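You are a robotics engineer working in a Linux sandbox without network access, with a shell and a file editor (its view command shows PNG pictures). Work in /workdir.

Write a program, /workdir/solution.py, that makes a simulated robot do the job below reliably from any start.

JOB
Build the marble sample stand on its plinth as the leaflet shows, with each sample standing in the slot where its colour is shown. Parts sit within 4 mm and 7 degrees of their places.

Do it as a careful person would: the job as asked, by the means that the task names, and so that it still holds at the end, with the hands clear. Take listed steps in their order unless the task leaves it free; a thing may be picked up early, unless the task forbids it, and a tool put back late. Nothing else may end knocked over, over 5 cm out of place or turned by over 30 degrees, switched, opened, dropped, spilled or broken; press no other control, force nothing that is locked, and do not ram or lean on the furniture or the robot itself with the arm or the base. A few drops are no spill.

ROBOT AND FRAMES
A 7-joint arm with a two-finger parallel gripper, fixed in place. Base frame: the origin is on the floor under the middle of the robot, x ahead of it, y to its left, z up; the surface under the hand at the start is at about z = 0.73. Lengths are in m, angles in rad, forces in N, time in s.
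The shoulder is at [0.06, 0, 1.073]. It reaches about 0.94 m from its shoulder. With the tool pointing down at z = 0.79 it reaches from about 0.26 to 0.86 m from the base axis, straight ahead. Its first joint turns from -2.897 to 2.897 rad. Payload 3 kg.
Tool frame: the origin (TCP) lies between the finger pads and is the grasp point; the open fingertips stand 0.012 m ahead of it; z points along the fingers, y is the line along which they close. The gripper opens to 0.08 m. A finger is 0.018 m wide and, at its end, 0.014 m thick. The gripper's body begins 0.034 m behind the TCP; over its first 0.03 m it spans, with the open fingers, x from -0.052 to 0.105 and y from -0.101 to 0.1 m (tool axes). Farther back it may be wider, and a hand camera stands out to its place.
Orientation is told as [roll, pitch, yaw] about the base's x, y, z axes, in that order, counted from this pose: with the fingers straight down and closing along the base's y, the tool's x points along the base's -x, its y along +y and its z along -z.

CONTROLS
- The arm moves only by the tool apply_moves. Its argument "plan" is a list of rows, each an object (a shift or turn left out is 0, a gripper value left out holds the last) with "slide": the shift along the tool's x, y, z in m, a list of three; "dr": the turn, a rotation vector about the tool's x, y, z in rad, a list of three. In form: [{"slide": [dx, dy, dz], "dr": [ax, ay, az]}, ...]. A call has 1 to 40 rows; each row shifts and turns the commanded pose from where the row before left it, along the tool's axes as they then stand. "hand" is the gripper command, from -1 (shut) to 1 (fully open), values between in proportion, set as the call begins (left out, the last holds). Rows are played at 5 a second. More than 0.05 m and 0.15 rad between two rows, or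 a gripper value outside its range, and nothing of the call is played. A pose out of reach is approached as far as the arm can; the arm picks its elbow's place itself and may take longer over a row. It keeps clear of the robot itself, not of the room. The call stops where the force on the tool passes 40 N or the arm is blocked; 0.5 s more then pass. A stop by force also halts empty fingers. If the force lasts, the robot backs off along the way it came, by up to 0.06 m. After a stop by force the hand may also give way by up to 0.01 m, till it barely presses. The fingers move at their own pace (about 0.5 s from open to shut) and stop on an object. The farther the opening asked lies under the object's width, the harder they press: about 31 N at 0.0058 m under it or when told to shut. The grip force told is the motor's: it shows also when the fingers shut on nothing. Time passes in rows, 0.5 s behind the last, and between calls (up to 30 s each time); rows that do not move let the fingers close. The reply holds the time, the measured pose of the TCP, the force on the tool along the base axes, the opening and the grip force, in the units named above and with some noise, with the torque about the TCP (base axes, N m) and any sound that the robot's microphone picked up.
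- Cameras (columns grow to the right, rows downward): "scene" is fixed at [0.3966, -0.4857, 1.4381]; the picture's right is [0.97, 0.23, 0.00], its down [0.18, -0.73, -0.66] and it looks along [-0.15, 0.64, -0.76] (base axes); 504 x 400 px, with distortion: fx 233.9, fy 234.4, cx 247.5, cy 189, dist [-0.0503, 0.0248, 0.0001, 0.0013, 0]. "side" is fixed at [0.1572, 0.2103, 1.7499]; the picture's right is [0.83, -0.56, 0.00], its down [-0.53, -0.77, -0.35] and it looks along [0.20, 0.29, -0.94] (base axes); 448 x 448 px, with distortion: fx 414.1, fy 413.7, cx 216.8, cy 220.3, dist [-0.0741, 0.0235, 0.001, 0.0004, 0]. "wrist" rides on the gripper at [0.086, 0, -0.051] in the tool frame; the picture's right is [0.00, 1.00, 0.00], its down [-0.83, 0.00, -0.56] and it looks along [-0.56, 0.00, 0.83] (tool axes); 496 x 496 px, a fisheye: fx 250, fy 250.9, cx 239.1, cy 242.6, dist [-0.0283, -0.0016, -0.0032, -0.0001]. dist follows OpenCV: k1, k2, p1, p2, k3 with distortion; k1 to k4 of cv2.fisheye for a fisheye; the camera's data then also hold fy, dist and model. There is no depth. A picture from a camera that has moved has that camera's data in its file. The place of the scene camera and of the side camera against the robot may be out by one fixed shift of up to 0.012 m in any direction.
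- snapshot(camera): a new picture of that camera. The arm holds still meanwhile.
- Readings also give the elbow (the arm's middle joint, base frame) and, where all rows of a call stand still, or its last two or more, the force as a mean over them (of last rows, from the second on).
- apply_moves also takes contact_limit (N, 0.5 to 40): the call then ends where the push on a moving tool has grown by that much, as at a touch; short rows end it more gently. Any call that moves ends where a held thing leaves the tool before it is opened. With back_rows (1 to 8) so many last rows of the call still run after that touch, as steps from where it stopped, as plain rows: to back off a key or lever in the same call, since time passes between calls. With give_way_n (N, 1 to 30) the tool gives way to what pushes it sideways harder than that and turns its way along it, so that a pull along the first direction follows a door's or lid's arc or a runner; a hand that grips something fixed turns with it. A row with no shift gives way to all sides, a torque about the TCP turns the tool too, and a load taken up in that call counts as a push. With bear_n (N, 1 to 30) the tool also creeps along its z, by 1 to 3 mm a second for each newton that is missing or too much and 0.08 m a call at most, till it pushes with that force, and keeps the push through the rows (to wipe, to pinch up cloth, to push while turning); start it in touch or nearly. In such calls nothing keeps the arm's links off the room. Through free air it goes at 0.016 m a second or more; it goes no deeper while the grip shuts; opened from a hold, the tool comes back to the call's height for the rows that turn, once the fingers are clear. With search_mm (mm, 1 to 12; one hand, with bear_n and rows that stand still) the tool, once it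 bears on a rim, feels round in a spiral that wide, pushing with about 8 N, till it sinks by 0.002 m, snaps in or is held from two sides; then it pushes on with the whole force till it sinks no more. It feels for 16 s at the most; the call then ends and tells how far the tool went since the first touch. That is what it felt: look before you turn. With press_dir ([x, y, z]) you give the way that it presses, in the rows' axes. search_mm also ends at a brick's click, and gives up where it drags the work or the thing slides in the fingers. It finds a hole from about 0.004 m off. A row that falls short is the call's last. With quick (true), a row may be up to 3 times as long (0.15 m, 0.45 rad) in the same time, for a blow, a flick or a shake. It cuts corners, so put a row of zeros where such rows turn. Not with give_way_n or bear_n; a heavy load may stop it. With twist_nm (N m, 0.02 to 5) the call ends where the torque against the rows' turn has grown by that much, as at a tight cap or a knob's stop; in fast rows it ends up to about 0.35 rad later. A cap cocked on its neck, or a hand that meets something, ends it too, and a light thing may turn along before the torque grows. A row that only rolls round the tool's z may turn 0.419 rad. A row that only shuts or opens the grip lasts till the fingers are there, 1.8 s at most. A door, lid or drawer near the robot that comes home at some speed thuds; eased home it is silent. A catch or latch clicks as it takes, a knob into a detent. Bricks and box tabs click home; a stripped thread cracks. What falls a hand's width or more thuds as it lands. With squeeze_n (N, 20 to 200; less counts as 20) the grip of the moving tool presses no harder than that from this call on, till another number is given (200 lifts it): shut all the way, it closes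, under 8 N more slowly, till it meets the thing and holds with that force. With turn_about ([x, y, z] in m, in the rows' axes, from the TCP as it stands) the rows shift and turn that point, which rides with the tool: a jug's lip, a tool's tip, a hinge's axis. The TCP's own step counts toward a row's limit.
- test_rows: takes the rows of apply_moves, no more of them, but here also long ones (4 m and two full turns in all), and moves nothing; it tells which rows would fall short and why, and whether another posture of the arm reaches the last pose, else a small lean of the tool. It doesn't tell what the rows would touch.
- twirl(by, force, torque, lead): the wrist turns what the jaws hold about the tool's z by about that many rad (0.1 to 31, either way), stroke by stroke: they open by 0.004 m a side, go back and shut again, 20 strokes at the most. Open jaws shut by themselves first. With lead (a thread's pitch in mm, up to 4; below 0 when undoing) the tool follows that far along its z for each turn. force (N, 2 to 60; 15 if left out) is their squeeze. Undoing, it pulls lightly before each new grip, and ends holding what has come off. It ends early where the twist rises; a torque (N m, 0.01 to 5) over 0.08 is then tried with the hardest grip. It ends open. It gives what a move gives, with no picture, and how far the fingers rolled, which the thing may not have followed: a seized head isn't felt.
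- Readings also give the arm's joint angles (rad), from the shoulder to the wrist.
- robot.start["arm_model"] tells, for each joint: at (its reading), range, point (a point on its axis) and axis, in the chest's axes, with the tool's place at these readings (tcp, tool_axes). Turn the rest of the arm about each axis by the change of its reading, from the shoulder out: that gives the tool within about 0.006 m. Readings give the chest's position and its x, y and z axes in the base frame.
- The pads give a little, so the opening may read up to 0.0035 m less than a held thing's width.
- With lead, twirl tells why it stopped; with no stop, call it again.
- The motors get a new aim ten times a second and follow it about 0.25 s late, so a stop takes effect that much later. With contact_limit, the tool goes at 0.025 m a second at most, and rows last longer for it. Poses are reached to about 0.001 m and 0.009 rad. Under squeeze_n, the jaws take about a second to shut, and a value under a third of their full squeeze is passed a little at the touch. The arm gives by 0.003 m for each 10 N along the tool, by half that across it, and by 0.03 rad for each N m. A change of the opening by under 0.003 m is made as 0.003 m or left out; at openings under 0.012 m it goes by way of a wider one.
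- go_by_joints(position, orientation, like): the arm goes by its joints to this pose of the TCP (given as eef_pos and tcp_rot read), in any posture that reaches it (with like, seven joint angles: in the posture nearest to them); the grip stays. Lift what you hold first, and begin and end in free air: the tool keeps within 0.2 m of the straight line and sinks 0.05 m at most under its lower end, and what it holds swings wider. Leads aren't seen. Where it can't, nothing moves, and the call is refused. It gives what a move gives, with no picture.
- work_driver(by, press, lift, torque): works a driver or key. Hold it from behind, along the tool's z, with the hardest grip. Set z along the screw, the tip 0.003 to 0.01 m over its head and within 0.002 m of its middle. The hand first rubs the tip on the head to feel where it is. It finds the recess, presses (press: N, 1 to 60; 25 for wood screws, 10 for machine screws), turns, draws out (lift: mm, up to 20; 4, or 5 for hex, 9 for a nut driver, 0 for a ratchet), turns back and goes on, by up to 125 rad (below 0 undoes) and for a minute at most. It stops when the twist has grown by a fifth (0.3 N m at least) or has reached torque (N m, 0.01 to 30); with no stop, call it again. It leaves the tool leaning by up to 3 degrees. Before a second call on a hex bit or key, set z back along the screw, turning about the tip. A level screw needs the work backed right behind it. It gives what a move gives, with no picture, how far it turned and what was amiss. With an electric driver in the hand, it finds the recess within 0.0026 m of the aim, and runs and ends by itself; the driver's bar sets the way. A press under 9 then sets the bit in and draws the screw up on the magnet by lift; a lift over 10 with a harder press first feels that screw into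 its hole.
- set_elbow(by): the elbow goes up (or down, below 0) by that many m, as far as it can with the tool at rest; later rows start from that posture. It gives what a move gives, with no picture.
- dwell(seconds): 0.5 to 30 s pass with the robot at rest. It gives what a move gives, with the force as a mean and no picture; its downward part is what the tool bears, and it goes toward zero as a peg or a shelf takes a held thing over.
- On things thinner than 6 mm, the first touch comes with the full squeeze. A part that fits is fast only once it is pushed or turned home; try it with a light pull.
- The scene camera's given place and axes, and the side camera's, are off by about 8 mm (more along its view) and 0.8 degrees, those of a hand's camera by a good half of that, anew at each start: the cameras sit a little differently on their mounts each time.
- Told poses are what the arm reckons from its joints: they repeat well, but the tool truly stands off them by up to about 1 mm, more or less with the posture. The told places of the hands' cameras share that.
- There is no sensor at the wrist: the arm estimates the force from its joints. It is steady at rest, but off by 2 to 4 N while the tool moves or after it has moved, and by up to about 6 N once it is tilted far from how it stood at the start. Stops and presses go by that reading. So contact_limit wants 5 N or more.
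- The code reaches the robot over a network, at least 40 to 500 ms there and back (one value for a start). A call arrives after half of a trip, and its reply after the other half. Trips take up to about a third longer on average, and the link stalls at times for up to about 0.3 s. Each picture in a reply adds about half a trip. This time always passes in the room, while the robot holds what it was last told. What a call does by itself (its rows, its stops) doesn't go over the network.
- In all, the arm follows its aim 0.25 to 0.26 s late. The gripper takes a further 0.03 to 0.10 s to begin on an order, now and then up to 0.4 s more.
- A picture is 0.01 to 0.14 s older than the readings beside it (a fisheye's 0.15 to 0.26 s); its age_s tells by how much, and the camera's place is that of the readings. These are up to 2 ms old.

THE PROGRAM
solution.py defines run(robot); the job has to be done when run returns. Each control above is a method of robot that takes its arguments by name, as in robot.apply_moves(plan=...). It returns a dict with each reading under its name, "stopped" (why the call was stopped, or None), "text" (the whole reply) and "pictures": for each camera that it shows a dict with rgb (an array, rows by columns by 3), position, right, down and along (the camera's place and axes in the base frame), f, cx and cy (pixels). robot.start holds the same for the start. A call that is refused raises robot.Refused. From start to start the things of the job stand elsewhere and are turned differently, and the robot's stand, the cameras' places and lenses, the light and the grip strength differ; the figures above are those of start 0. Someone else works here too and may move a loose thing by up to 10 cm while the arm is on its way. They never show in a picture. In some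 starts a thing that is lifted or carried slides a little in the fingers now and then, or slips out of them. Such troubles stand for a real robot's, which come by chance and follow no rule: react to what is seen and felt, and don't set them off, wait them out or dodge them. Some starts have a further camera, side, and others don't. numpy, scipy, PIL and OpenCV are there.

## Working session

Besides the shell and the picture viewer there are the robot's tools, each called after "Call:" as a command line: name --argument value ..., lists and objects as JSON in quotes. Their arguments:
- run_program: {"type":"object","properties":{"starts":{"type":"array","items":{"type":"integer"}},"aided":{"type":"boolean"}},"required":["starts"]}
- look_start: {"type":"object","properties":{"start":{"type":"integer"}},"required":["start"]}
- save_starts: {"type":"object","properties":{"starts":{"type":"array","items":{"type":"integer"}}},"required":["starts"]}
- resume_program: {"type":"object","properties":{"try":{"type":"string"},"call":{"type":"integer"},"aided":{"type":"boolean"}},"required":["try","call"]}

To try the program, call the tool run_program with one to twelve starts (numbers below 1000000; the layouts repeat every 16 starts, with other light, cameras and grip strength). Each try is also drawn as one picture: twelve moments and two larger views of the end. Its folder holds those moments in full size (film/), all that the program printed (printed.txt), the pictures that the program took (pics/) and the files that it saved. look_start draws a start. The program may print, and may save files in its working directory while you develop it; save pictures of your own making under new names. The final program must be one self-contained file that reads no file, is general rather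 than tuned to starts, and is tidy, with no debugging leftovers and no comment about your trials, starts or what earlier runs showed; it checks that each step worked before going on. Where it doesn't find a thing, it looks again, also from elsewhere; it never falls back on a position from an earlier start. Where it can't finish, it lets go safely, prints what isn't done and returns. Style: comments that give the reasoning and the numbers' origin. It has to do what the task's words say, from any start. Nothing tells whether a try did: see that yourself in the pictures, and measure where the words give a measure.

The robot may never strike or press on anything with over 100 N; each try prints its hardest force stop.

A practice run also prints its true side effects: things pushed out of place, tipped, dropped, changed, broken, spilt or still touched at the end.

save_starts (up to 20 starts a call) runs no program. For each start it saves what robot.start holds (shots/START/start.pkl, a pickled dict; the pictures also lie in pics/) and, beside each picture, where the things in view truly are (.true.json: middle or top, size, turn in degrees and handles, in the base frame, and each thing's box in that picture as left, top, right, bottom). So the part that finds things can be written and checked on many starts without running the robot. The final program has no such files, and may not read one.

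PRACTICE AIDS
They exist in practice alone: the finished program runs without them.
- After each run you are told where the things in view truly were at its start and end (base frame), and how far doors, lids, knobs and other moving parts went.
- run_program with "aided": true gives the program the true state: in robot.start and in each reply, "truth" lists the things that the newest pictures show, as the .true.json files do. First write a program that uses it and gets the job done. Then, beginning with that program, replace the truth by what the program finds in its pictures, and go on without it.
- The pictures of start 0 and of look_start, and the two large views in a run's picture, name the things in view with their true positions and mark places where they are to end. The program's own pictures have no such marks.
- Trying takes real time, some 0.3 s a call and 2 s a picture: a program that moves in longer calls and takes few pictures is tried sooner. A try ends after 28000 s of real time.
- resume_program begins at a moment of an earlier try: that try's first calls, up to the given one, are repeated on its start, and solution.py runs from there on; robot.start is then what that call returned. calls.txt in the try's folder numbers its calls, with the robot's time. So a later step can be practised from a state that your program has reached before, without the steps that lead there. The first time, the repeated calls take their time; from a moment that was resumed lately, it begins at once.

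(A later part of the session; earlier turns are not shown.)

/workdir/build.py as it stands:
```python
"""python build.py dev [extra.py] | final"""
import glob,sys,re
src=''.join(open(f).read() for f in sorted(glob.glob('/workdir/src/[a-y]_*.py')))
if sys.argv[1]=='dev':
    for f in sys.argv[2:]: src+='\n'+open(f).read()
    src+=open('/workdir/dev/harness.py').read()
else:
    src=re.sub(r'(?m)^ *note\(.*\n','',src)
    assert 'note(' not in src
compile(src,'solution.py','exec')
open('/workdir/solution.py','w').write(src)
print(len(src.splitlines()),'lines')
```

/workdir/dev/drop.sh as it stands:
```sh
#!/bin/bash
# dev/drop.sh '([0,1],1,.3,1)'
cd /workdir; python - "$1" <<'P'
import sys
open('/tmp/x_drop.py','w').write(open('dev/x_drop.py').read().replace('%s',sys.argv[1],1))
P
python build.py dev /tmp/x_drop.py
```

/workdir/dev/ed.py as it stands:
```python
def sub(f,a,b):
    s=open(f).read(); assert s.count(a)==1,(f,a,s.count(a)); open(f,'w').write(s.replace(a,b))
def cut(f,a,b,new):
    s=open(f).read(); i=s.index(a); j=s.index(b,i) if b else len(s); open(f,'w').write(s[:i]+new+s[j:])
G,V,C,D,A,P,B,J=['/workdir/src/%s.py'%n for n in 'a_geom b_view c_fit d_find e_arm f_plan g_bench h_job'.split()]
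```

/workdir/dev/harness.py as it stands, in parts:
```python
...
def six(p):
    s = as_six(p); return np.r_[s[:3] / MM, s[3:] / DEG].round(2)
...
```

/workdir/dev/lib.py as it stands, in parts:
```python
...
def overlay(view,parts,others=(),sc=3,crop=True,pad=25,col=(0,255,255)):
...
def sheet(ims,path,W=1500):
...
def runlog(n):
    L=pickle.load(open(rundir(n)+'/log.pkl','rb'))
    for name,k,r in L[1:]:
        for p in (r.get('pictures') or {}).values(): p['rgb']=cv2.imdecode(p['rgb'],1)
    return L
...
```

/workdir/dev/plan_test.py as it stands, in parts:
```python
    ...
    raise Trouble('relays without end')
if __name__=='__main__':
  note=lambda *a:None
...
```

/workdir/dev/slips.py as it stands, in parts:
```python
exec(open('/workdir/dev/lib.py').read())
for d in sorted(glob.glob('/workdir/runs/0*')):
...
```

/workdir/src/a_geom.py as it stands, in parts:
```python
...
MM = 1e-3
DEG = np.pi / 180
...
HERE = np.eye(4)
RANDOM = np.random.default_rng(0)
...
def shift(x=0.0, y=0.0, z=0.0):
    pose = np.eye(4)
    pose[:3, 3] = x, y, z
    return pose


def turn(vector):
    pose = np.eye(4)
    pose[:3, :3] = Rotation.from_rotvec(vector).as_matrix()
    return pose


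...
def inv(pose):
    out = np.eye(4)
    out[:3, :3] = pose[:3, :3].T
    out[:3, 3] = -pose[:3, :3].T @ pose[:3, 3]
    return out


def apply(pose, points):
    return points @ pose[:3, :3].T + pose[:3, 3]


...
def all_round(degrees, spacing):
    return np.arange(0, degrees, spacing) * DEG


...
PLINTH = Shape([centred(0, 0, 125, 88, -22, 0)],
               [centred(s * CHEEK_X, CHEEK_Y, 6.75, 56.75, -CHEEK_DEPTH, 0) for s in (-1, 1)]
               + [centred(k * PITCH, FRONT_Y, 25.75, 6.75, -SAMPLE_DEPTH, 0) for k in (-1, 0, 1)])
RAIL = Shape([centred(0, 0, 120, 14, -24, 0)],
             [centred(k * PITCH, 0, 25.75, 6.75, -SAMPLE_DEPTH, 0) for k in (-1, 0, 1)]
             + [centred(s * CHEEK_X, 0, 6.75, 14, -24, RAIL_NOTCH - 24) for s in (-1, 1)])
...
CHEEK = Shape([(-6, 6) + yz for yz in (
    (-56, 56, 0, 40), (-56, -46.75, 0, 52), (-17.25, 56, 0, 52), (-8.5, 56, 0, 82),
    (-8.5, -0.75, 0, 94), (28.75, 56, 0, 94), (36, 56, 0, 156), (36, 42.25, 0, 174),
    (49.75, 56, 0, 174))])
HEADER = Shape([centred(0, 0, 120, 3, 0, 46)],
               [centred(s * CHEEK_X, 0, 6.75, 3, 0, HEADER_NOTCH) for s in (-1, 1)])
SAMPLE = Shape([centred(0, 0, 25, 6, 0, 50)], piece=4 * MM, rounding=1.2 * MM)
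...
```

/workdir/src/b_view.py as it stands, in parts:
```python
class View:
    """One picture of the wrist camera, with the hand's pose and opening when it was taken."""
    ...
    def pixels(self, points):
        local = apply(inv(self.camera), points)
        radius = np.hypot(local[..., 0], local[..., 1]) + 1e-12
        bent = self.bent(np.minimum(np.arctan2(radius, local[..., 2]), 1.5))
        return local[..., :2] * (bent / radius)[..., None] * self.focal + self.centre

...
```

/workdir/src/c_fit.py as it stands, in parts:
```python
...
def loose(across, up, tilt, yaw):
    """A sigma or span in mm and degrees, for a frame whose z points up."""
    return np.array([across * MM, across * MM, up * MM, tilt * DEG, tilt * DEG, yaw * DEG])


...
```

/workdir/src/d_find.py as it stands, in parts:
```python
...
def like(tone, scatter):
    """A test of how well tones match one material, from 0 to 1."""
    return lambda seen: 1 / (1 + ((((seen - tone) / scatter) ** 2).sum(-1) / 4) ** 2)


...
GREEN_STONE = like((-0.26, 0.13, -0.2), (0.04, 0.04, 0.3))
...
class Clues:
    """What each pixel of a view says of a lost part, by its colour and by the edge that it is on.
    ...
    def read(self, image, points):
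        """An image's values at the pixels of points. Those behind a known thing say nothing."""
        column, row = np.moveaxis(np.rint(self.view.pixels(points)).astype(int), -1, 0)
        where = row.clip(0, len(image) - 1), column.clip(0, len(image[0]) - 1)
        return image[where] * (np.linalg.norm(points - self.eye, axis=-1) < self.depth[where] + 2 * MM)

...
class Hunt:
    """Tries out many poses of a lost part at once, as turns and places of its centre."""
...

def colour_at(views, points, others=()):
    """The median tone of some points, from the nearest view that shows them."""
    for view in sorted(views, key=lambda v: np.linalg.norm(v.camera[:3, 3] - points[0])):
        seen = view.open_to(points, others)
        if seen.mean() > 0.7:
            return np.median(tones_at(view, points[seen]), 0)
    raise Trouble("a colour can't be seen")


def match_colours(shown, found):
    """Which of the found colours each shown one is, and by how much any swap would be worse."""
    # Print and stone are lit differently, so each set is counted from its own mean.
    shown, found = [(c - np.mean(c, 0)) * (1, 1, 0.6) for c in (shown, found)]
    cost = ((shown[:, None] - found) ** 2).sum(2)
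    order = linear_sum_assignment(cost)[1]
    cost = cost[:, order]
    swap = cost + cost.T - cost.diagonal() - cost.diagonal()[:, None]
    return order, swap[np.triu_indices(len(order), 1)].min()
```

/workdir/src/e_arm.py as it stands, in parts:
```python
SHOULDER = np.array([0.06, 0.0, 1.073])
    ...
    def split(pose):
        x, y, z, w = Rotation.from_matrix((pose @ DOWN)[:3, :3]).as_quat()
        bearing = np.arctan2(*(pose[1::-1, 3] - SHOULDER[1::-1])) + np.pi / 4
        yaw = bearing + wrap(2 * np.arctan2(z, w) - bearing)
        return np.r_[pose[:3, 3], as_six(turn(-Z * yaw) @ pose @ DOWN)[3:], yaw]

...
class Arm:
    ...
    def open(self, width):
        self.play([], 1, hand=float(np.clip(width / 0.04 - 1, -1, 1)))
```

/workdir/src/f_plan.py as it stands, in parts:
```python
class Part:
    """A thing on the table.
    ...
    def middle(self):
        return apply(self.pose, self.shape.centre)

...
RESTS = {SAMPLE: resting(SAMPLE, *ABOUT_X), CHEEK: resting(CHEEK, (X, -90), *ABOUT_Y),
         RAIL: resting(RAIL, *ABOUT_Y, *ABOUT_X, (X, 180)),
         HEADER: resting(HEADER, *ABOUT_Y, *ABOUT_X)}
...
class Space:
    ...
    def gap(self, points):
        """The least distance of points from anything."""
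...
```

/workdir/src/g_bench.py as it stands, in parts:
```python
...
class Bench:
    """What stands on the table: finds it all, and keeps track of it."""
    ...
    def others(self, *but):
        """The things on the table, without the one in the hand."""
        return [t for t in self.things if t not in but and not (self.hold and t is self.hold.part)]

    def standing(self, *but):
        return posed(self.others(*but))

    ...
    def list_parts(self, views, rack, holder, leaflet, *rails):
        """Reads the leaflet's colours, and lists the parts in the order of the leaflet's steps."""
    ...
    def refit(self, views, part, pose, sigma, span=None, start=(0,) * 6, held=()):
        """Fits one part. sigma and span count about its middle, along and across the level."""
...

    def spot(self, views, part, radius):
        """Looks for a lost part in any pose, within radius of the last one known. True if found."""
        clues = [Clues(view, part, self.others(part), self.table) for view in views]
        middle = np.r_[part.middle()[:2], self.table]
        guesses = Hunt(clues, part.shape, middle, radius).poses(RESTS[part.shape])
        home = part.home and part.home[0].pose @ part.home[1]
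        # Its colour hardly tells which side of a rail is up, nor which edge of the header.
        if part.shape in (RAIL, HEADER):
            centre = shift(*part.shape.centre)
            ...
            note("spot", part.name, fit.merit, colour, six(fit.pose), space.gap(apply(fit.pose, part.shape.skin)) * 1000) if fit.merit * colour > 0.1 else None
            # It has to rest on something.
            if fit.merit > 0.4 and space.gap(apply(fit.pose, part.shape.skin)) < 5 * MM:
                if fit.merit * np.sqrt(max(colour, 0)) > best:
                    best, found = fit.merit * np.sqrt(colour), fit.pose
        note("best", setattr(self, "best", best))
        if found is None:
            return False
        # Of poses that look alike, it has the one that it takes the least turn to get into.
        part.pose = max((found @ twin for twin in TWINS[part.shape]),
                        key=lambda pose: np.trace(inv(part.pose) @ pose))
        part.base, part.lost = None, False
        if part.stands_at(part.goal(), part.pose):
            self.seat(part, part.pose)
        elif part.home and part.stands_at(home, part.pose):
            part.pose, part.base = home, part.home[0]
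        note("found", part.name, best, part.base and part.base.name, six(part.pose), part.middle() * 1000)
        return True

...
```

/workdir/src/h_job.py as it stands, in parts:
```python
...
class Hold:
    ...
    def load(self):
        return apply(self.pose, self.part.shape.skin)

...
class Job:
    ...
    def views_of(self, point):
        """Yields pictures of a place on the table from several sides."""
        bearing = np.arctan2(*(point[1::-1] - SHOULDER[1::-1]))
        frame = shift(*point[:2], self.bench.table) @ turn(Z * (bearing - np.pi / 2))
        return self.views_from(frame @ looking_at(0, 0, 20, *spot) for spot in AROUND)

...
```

```bash
cd /workdir && kill -- -$(cat /tmp/bash_jobs.1000/bcc9e95843ca/pid); cat /tmp/s1.txt /tmp/s2.txt | grep -v ' OK ' | cut -c1-150 | head -12; cat /tmp/s1.txt /tmp/s2.txt | grep -c ' OK '; ls runs/*/spots.pkl | tr '\n' ' '
cat > dev/spots.py <<'E'
# re-runs the dumped searches for lost parts with the present code and compares with the truth
import sys;ARGS=sys.argv[1:]
exec(open('/workdir/dev/lib.py').read())
import time,collections
cv2.setNumThreads(1)
note=lambda *a:None
TN={CHEEK:'stepped',RAIL:'slotted',HEADER:'header',SAMPLE:'marble sample'}
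def cases(pat,most=99,share=(0,1),want=lambda s:True):
  n=0
  for d in sorted(glob.glob('/workdir/runs/%s*/spots.pkl'%pat)):
    S=[s for s in pickle.load(open(d,'rb')) if want(s)]
    if not S: continue
    L=pickle.load(open(d.replace('spots','log'),'rb'));seen=collections.Counter()
    for s in S:
        b=Bench(None);b.table=s['table'];b.plinth=Part('p',PLINTH,HERE,None)
        old=colour_at,match_colours,note;g=globals();g['colour_at']=lambda *a:np.zeros(3);g['match_colours']=lambda *a:(range(9),1);g['note']=lambda *a:None
        b.list_parts([],*[HERE]*5);g['colour_at'],g['match_colours'],g['note']=old;b.plinth.name='plinth';b.plinth.looks=GREEN_STONE
        by={t.name:t for t in b.things}
        for nm,pose,base,lost,args,home in s['things']:
            t=by[nm];t.pose=pose;t.base=by.get(base);t.lost=lost
            if args: t.looks=like(args[0]-(.25*Z if t.shape is SAMPLE and d<'/workdir/runs/022' else 0),args[1])
            if home is not None: t.home=(t.home[0],home)
        part=by[s['part']];T=[t for k in range(s['i'],s['i']-7,-1) for t in L[k][2].get('truth',[]) if TN[part.shape] in t['name']]
        away=lambda t:min([np.linalg.norm(o.middle()-t['centre']) for o in b.others(part) if o.shape is part.shape]+[1])
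        T=[t for t in T if away(t)>.012];t=T[0] if T else None
        key=t and tuple(np.round(t['centre'],2));seen[key]+=1
        if seen[key]>most: continue
        n+=1
        if n%share[1]!=share[0]: continue
        vs=[]
        for idx,cam,hand,boxes,tab in s['views']:
            p=dict(L[idx][2]['pictures']['wrist']);p['rgb']=cv2.imdecode(p['rgb'],1);v=View(p,.08,HERE);v.camera,v.hand,v.hand_boxes,v.table=cam,hand,boxes,tab;vs.append(v)
        yield d.split('/')[-2],s,b,vs,part,t
if __name__=='__main__':
  share=tuple(map(int,ARGS[0].split('/')));kind=ARGS[1]
  for pat in ARGS[2:]:
    for name,s,b,vs,part,t in cases(pat,2,share,lambda s:len(s['views'])>1 and (kind=='all' or kind in s['part'])):
        t0=time.time();ok=b.spot(vs,part,max(s['radius'],.2))
        e=np.linalg.norm(part.middle()-t['centre'])*1000 if t else -1
        print(name,s['i'],part.name.split()[-1 if part.shape is not SAMPLE else 1],len(vs),'OK ' if ok and 0<=e<3.5 else 'MISS' if not ok else 'WRONG','%.1f'%e,'m%.2f'%getattr(b,'best',0),t and (t['name'].split()[0],t['centre'],t['yaw'],t['tilt']),'tilt %.0f'%np.degrees(np.arccos(part.pose[2,2])),part.base and part.base.name,'%.0fs'%(time.time()-t0),flush=True)
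E
cat > dev/sp.sh <<'E'
#!/bin/bash
# dev/sp.sh KIND|all patterns...
cd /workdir; set -f; export OMP_NUM_THREADS=1 OPENBLAS_NUM_THREADS=1
(python dev/spots.py 0/2 $@ > /tmp/s1.txt 2>&1 & python dev/spots.py 1/2 $@ > /tmp/s2.txt 2>&1; wait); sort /tmp/s1.txt /tmp/s2.txt > /tmp/s.txt
grep -v ' OK ' /tmp/s.txt | sed 's/_start/_/'; echo OK $(grep -c ' OK ' /tmp/s.txt); grep ' OK ' /tmp/s.txt | grep -o ' m0\.[0-9]*' | sort | head -8 | tr -d '\n'
E
time dev/sp.sh all 021; cat /tmp/s.txt
```

```text
020_start116 240 header 3 WRONG 4.5 m0.39 ([0.486, 0.002, 0.753], -90.0, 0) tilt 0 None 12s
020_start118 144 header 3 MISS 93.3 m0.25 ([0.391, 0.756, 0.746], -47.0, 126) tilt 3 None 11s
020_start118 166 header 3 MISS 93.3 m0.25 ([0.391, 0.756, 0.746], -47.0, 126) tilt 3 None 11s
019_start115 41 left cheek 3 MISS 392.7 m0.25 ([0.403, 0.449, 0.758], -134.0, 90) tilt 1 None 7s
019_start115 117 right cheek 3 MISS 12.8 m0.25 ([0.627, 0.391, 0.816], -45.0, 12) tilt 1 None 7s
021_start112 390 centre samp 3 WRONG 13.2 m0.29 ([0.31, 0.609, 0.777], -56.0, 0) tilt 13 None 6s
021_start112 400 centre samp 3 WRONG 10.3 m0.34 ([0.31, 0.609, 0.777], -56.0, 0) tilt 15 None 7s
021_start112 410 centre samp 3 WRONG 10.9 m0.33 ([0.31, 0.609, 0.777], -56.0, 0) tilt 14 None 7s
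021_start112 420 centre samp 3 WRONG 10.2 m0.36 ([0.31, 0.609, 0.777], -56.0, 0) tilt 14 None 7s
021_start112 430 centre samp 3 WRONG 10.4 m0.34 ([0.31, 0.609, 0.777], -56.0, 0) tilt 14 None 7s
021_start112 440 centre samp 3 WRONG 10.8 m0.33 ([0.31, 0.609, 0.777], -56.0, 0) tilt 15 None 7s
021_start112 450 centre samp 3 WRONG 10.3 m0.34 ([0.31, 0.609, 0.777], -56.0, 0) tilt 14 None 7s
62
runs/019_start108/spots.pkl runs/019_start109/spots.pkl runs/019_start110/spots.pkl runs/019_start111/spots.pkl runs/019_start112/spots.pkl runs/019_start113/spots.pkl runs/019_start114/spots.pkl runs/019_start115/spots.pkl runs/020_start116/spots.pkl runs/020_start117/spots.pkl runs/020_start118/spots.pkl runs/020_start119/spots.pkl runs/020_start120/spots.pkl runs/020_start121/spots.pkl runs/021_start112/spots.pkl runs/021_start131/spots.pkl runs/021_start133/spots.pkl runs/021_start143/spots.pkl OK 13
 m0.43 m0.45 m0.45 m0.47 m0.47 m0.47 m0.48 m0.53021_start112 109 rail 3 OK  0.8 m0.47 ('slotted', [0.492, 0.195, 0.744], -149.0, 90) tilt 91 None 9s
021_start112 128 rail 3 OK  1.8 m0.47 ('slotted', [0.307, 0.453, 0.85], -136.0, 90) tilt 90 None 9s
021_start112 149 rail 3 OK  1.1 m0.47 ('slotted', [0.31, 0.451, 0.742], -45.0, 0) tilt 0 None 9s
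021_start112 390 sample 3 OK  0.9 m0.56 ('pink', [0.31, 0.609, 0.777], -56.0, 0) tilt 1 None 7s
021_start112 400 sample 3 OK  1.0 m0.63 ('pink', [0.31, 0.609, 0.777], -56.0, 0) tilt 0 None 7s
021_start112 529 sample 3 OK  1.1 m0.64 ('pink', [0.259, 0.618, 0.748], -97.0, 98) tilt 66 None 7s
021_start112 548 sample 3 OK  0.8 m0.48 ('pink', [0.381, 0.38, 0.736], -46.0, 90) tilt 90 None 8s
021_start112 567 sample 3 OK  0.9 m0.53 ('pink', [0.381, 0.382, 0.755], -136.0, 90) tilt 1 None 7s
021_start131 208 sample 3 OK  2.2 m0.56 ('yellow', [0.415, 0.346, 0.755], 0.0, 0) tilt 1 None 7s
021_start131 264 sample 3 OK  2.7 m0.45 ('blue', [0.531, 0.397, 0.777], -137.0, 90) tilt 1 None 7s
021_start131 274 sample 3 OK  2.2 m0.45 ('blue', [0.531, 0.397, 0.777], -137.0, 90) tilt 1 None 7s
021_start143 215 sample 3 OK  1.2 m0.53 ('yellow', [0.309, 0.451, 0.755], 45.0, 0) tilt 1 None 6s
021_start143 34 cheek 3 OK  1.3 m0.43 ('stepped', [0.61, 0.438, 0.832], -54.0, 11) tilt 12 None 8s
real	0m54.258s
user	1m33.593s
sys	0m5.127s
```

```bash
cd /workdir && time dev/sp.sh all 019 020; grep header /tmp/s.txt | cut -c10-
```

```text
019_115 41 cheek 3 MISS 392.7 m0.25 ('stepped', [0.403, 0.449, 0.758], -134.0, 90) tilt 1 None 8s
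020_116 240 header 3 WRONG 4.2 m0.42 ('header', [0.486, 0.002, 0.753], -90.0, 0) tilt 1 None 8s
020_119 134 header 3 WRONG 8.9 m0.28 ('header', [0.268, 0.715, 0.759], -41.0, 11) tilt 3 None 8s
OK 50
 m0.26 m0.28 m0.33 m0.34 m0.35 m0.36 m0.36 m0.36116 152 header 3 OK  2.6 m0.36 ('header', [0.745, 0.29, 0.759], -104.0, 0) tilt 0 rack 9s
116 240 header 3 WRONG 4.2 m0.42 ('header', [0.486, 0.002, 0.753], -90.0, 0) tilt 1 None 8s
117 152 header 3 OK  2.1 m0.36 ('header', [0.647, 0.288, 0.759], -97.0, 0) tilt 0 rack 9s
118 144 header 3 OK  0.6 m0.28 ('header', [0.391, 0.756, 0.746], -47.0, 126) tilt 126 None 9s
118 166 header 3 OK  0.8 m0.26 ('header', [0.391, 0.756, 0.746], -47.0, 126) tilt 126 None 8s
119 134 header 3 WRONG 8.9 m0.28 ('header', [0.268, 0.715, 0.759], -41.0, 11) tilt 3 None 8s
119 144 header 3 OK  1.1 m0.45 ('header', [0.268, 0.715, 0.759], -41.0, 11) tilt 8 None 8s
120 144 header 3 OK  0.7 m0.37 ('header', [0.414, 0.67, 0.759], -48.0, 10) tilt 8 None 8s
120 157 header 3 OK  0.8 m0.36 ('header', [0.414, 0.67, 0.759], -48.0, 11) tilt 9 None 8s
121 138 header 3 OK  2.9 m0.34 ('header', [0.705, 0.332, 0.759], -85.0, 0) tilt 0 rack 8s
real	3m42.088s
user	6m47.690s
sys	0m21.453s
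```

```bash
cd /workdir && cat > /tmp/d1.py <<'E'
import sys; A=sys.argv[1:]; sys.argv=['x']
exec(open('/workdir/dev/spots.py').read().split("if __name__")[0])
def note(*a): print(' '.join(str(np.round(x, 2).tolist()) if isinstance(x, (np.ndarray, float)) else str(x) for x in a)) if a[0] in('spot','found') else 0
for name,s,b,vs,part,t in cases(A[0],want=lambda s:s['i']==int(A[1])):
    print(t)
    clues=[Clues(v,part,b.others(part),b.table) for v in vs]
    b.spot(vs,part,max(.2,s['radius']))
    ims=[overlay(v,[(part.shape,part.pose)],b.standing(part),sc=2,pad=30) for v in vs]
    for c in clues:
        p=c.view.pixels(apply(part.pose,part.shape.corners));a=(p.min(0)-30).clip(0).astype(int);e=(p.max(0)+30).astype(int)
        im=np.dstack([np.abs(c.edges[1])*200,c.sign*127+128,c.sign*127+128]).clip(0,255).astype(np.uint8)[a[1]:e[1],a[0]:e[0]][::-1,::-1]
        if im.size: ims.append(cv2.resize(im,None,fx=2,fy=2))
    sheet(ims,'/workdir/pics/t.png',1600)
E
cp /tmp/d1.py dev/spot1.py; python dev/spot1.py 020_start119 134
```

```text
{'name': 'header sign', 'centre': [0.268, 0.715, 0.759], 'size': [0.24, 0.006, 0.046], 'yaw': -41.0, 'tilt': 11, 'foot_top_z': [0.736, 0.782]}
spot header 0.5 0.32 [270.11, 719.99, 734.56, 8.48, -2.76, -41.27] -8.91
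spot header 0.51 0.27 [266.71, 715.46, 734.78, 1.63, -0.21, -41.33] -8.2
spot header 0.5 0.31 [264.73, 713.67, 744.67, -2.49, 2.04, -41.45] -5.47
spot header 0.37 0.29 [266.49, 715.31, 790.71, 165.48, -62.62, -3.52] -5.47
spot header 0.72 0.39 [266.25, 713.97, 735.8, 3.33, 8.83, 138.25] -6.71
spot header 0.5 0.39 [270.03, 718.36, 781.54, -62.89, -165.57, 11.08] -6.8
found header 0.45 None [266.25, 713.97, 735.8, -6.99, 2.63, -41.46] [268.19, 716.17, 758.62]
```

View /workdir/pics/t.png

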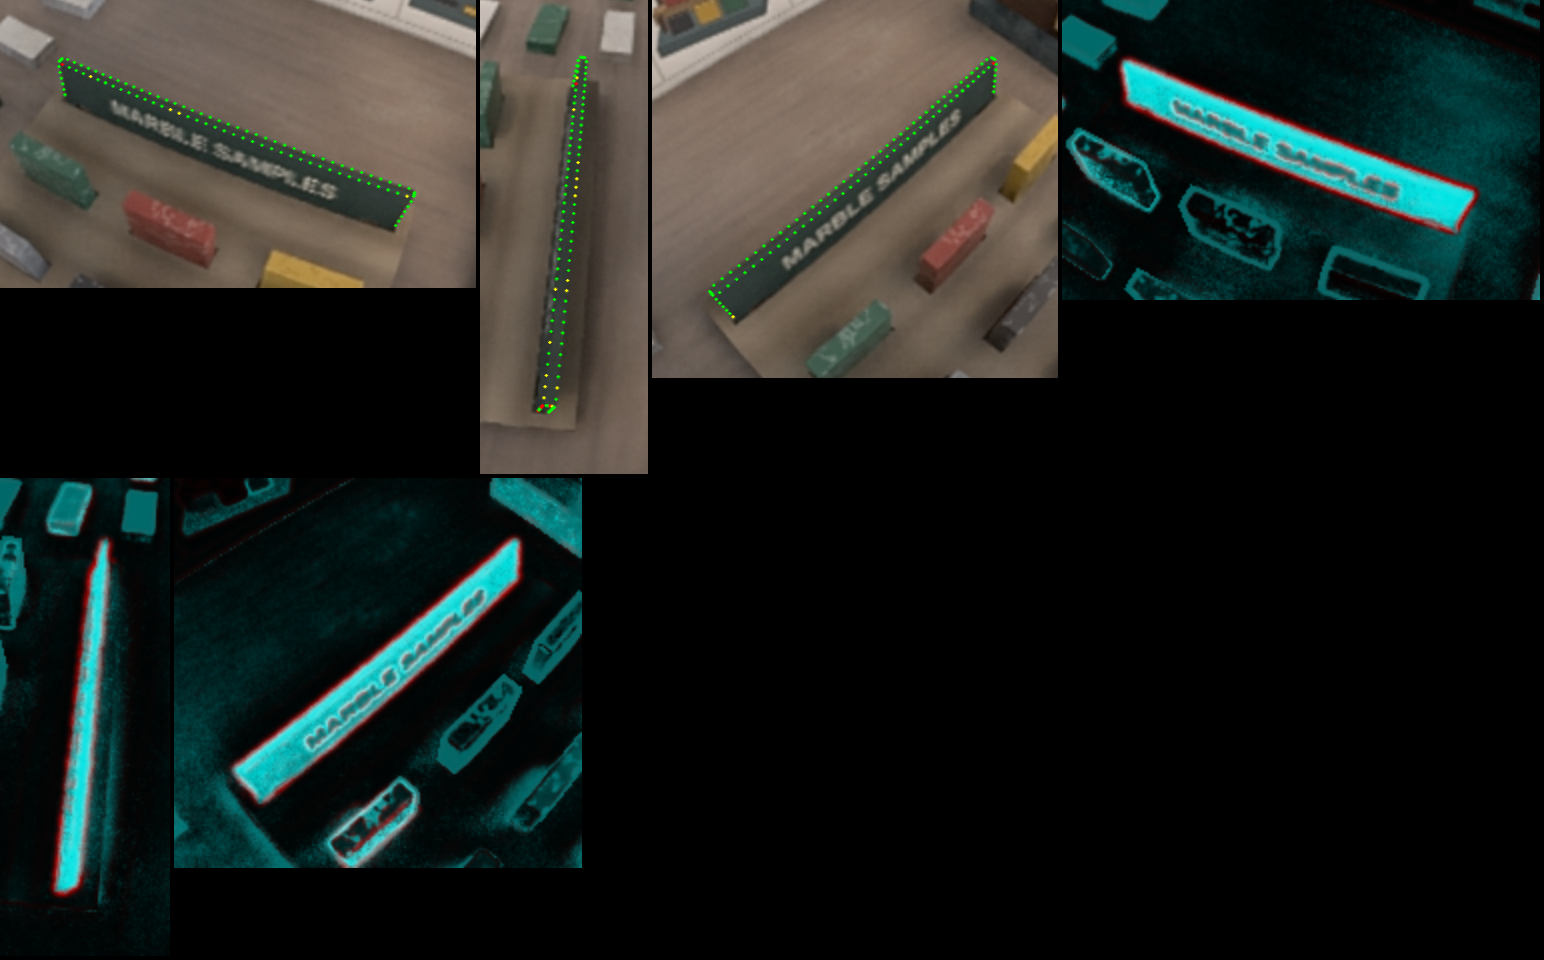

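```bash
cd /workdir && python - <<'E'
exec(open('dev/ed.py').read())
cut(B,"    def spot(self, views, part, radius):","        # Of poses that look alike",'''    def guesses(self, clues, part, radius):
        """Poses that a lost part may have."""
        middle, centre = np.r_[part.middle()[:2], self.table], shift(*part.shape.centre)
        poses = Hunt(clues, part.shape, middle, radius).poses(RESTS[part.shape])
        # Only its slots tell which side of a rail is up, and only its notches the header's foot.
        rolls = all_round(360, {RAIL: 90, HEADER: 180}.get(part.shape, 360))
        return [pose @ centre @ turn(X * roll) @ inv(centre) for pose in poses for roll in rolls][:12]

    def spot(self, views, part, radius):
        """Looks for a lost part in any pose, within radius of the last one known. True if found."""
        clues = [Clues(view, part, self.others(part), self.table) for view in views]
        home = part.home and part.home[0].pose @ part.home[1]
        best, found, space = 0.25, None, self.space(part)
        known = [part.pose] + [home] * bool(part.home)
        # The hunt goes by chance, so it is repeated while no clear match has come up.
        for _ in views:
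            for guess in known + self.guesses(clues, part, radius):
                fit = self.refit(views, part, guess, loose(5, 5, 4, 4), loose(3, 0, 0, 2))
                colour = np.mean([clue.colour(apply(fit.pose, part.shape.core)) for clue in clues])
                note("spot", part.name, fit.merit, colour, six(fit.pose), space.gap(apply(fit.pose, part.shape.skin)) * 1000) if fit.merit * colour > 0.1 else None
                # It has to rest on something.
                if (fit.merit > 0.4 and space.gap(apply(fit.pose, part.shape.skin)) < 5 * MM
                        and fit.merit * max(colour, 0) ** 0.5 > best):
                    best, found = fit.merit * colour ** 0.5, fit
            if found and found.merit > 0.68:
                break
            known = [found.pose] if found else []
        note("best", setattr(self, "best", best))
        if found is None:
            return False
''')
sub(B,"max((found @ twin for","max((found.pose @ twin for")
sub(B,'''note("found", part.name, best,''','''note("found", part.name, best, found.merit,''')
sub(J,'''        bearing = np.arctan2(*(point[1::-1] - SHOULDER[1::-1]))
''','''        # No two searches get quite the same views, so what misled one needn't mislead the next.
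        bearing = np.arctan2(*(point[1::-1] - SHOULDER[1::-1])) + RANDOM.uniform(-20, 20) * DEG
''')
E
dev/drop.sh '([5,6,7,8,9,10,11,12,13],13,.85,.45)'; sed -n 1,12p /tmp/x_drop.py | head -5
```

```text
2033 lines

# ---- dev: lets parts fall on purpose, to practise the recovery
import os as _os
DROP = ([5,6,7,8,9,10,11,12,13],13,.85,.45)      # part indices to drop, index after which to stop, share of drops in carry
_rng = np.random.default_rng(int.from_bytes(_os.urandom(4), 'little'))
```

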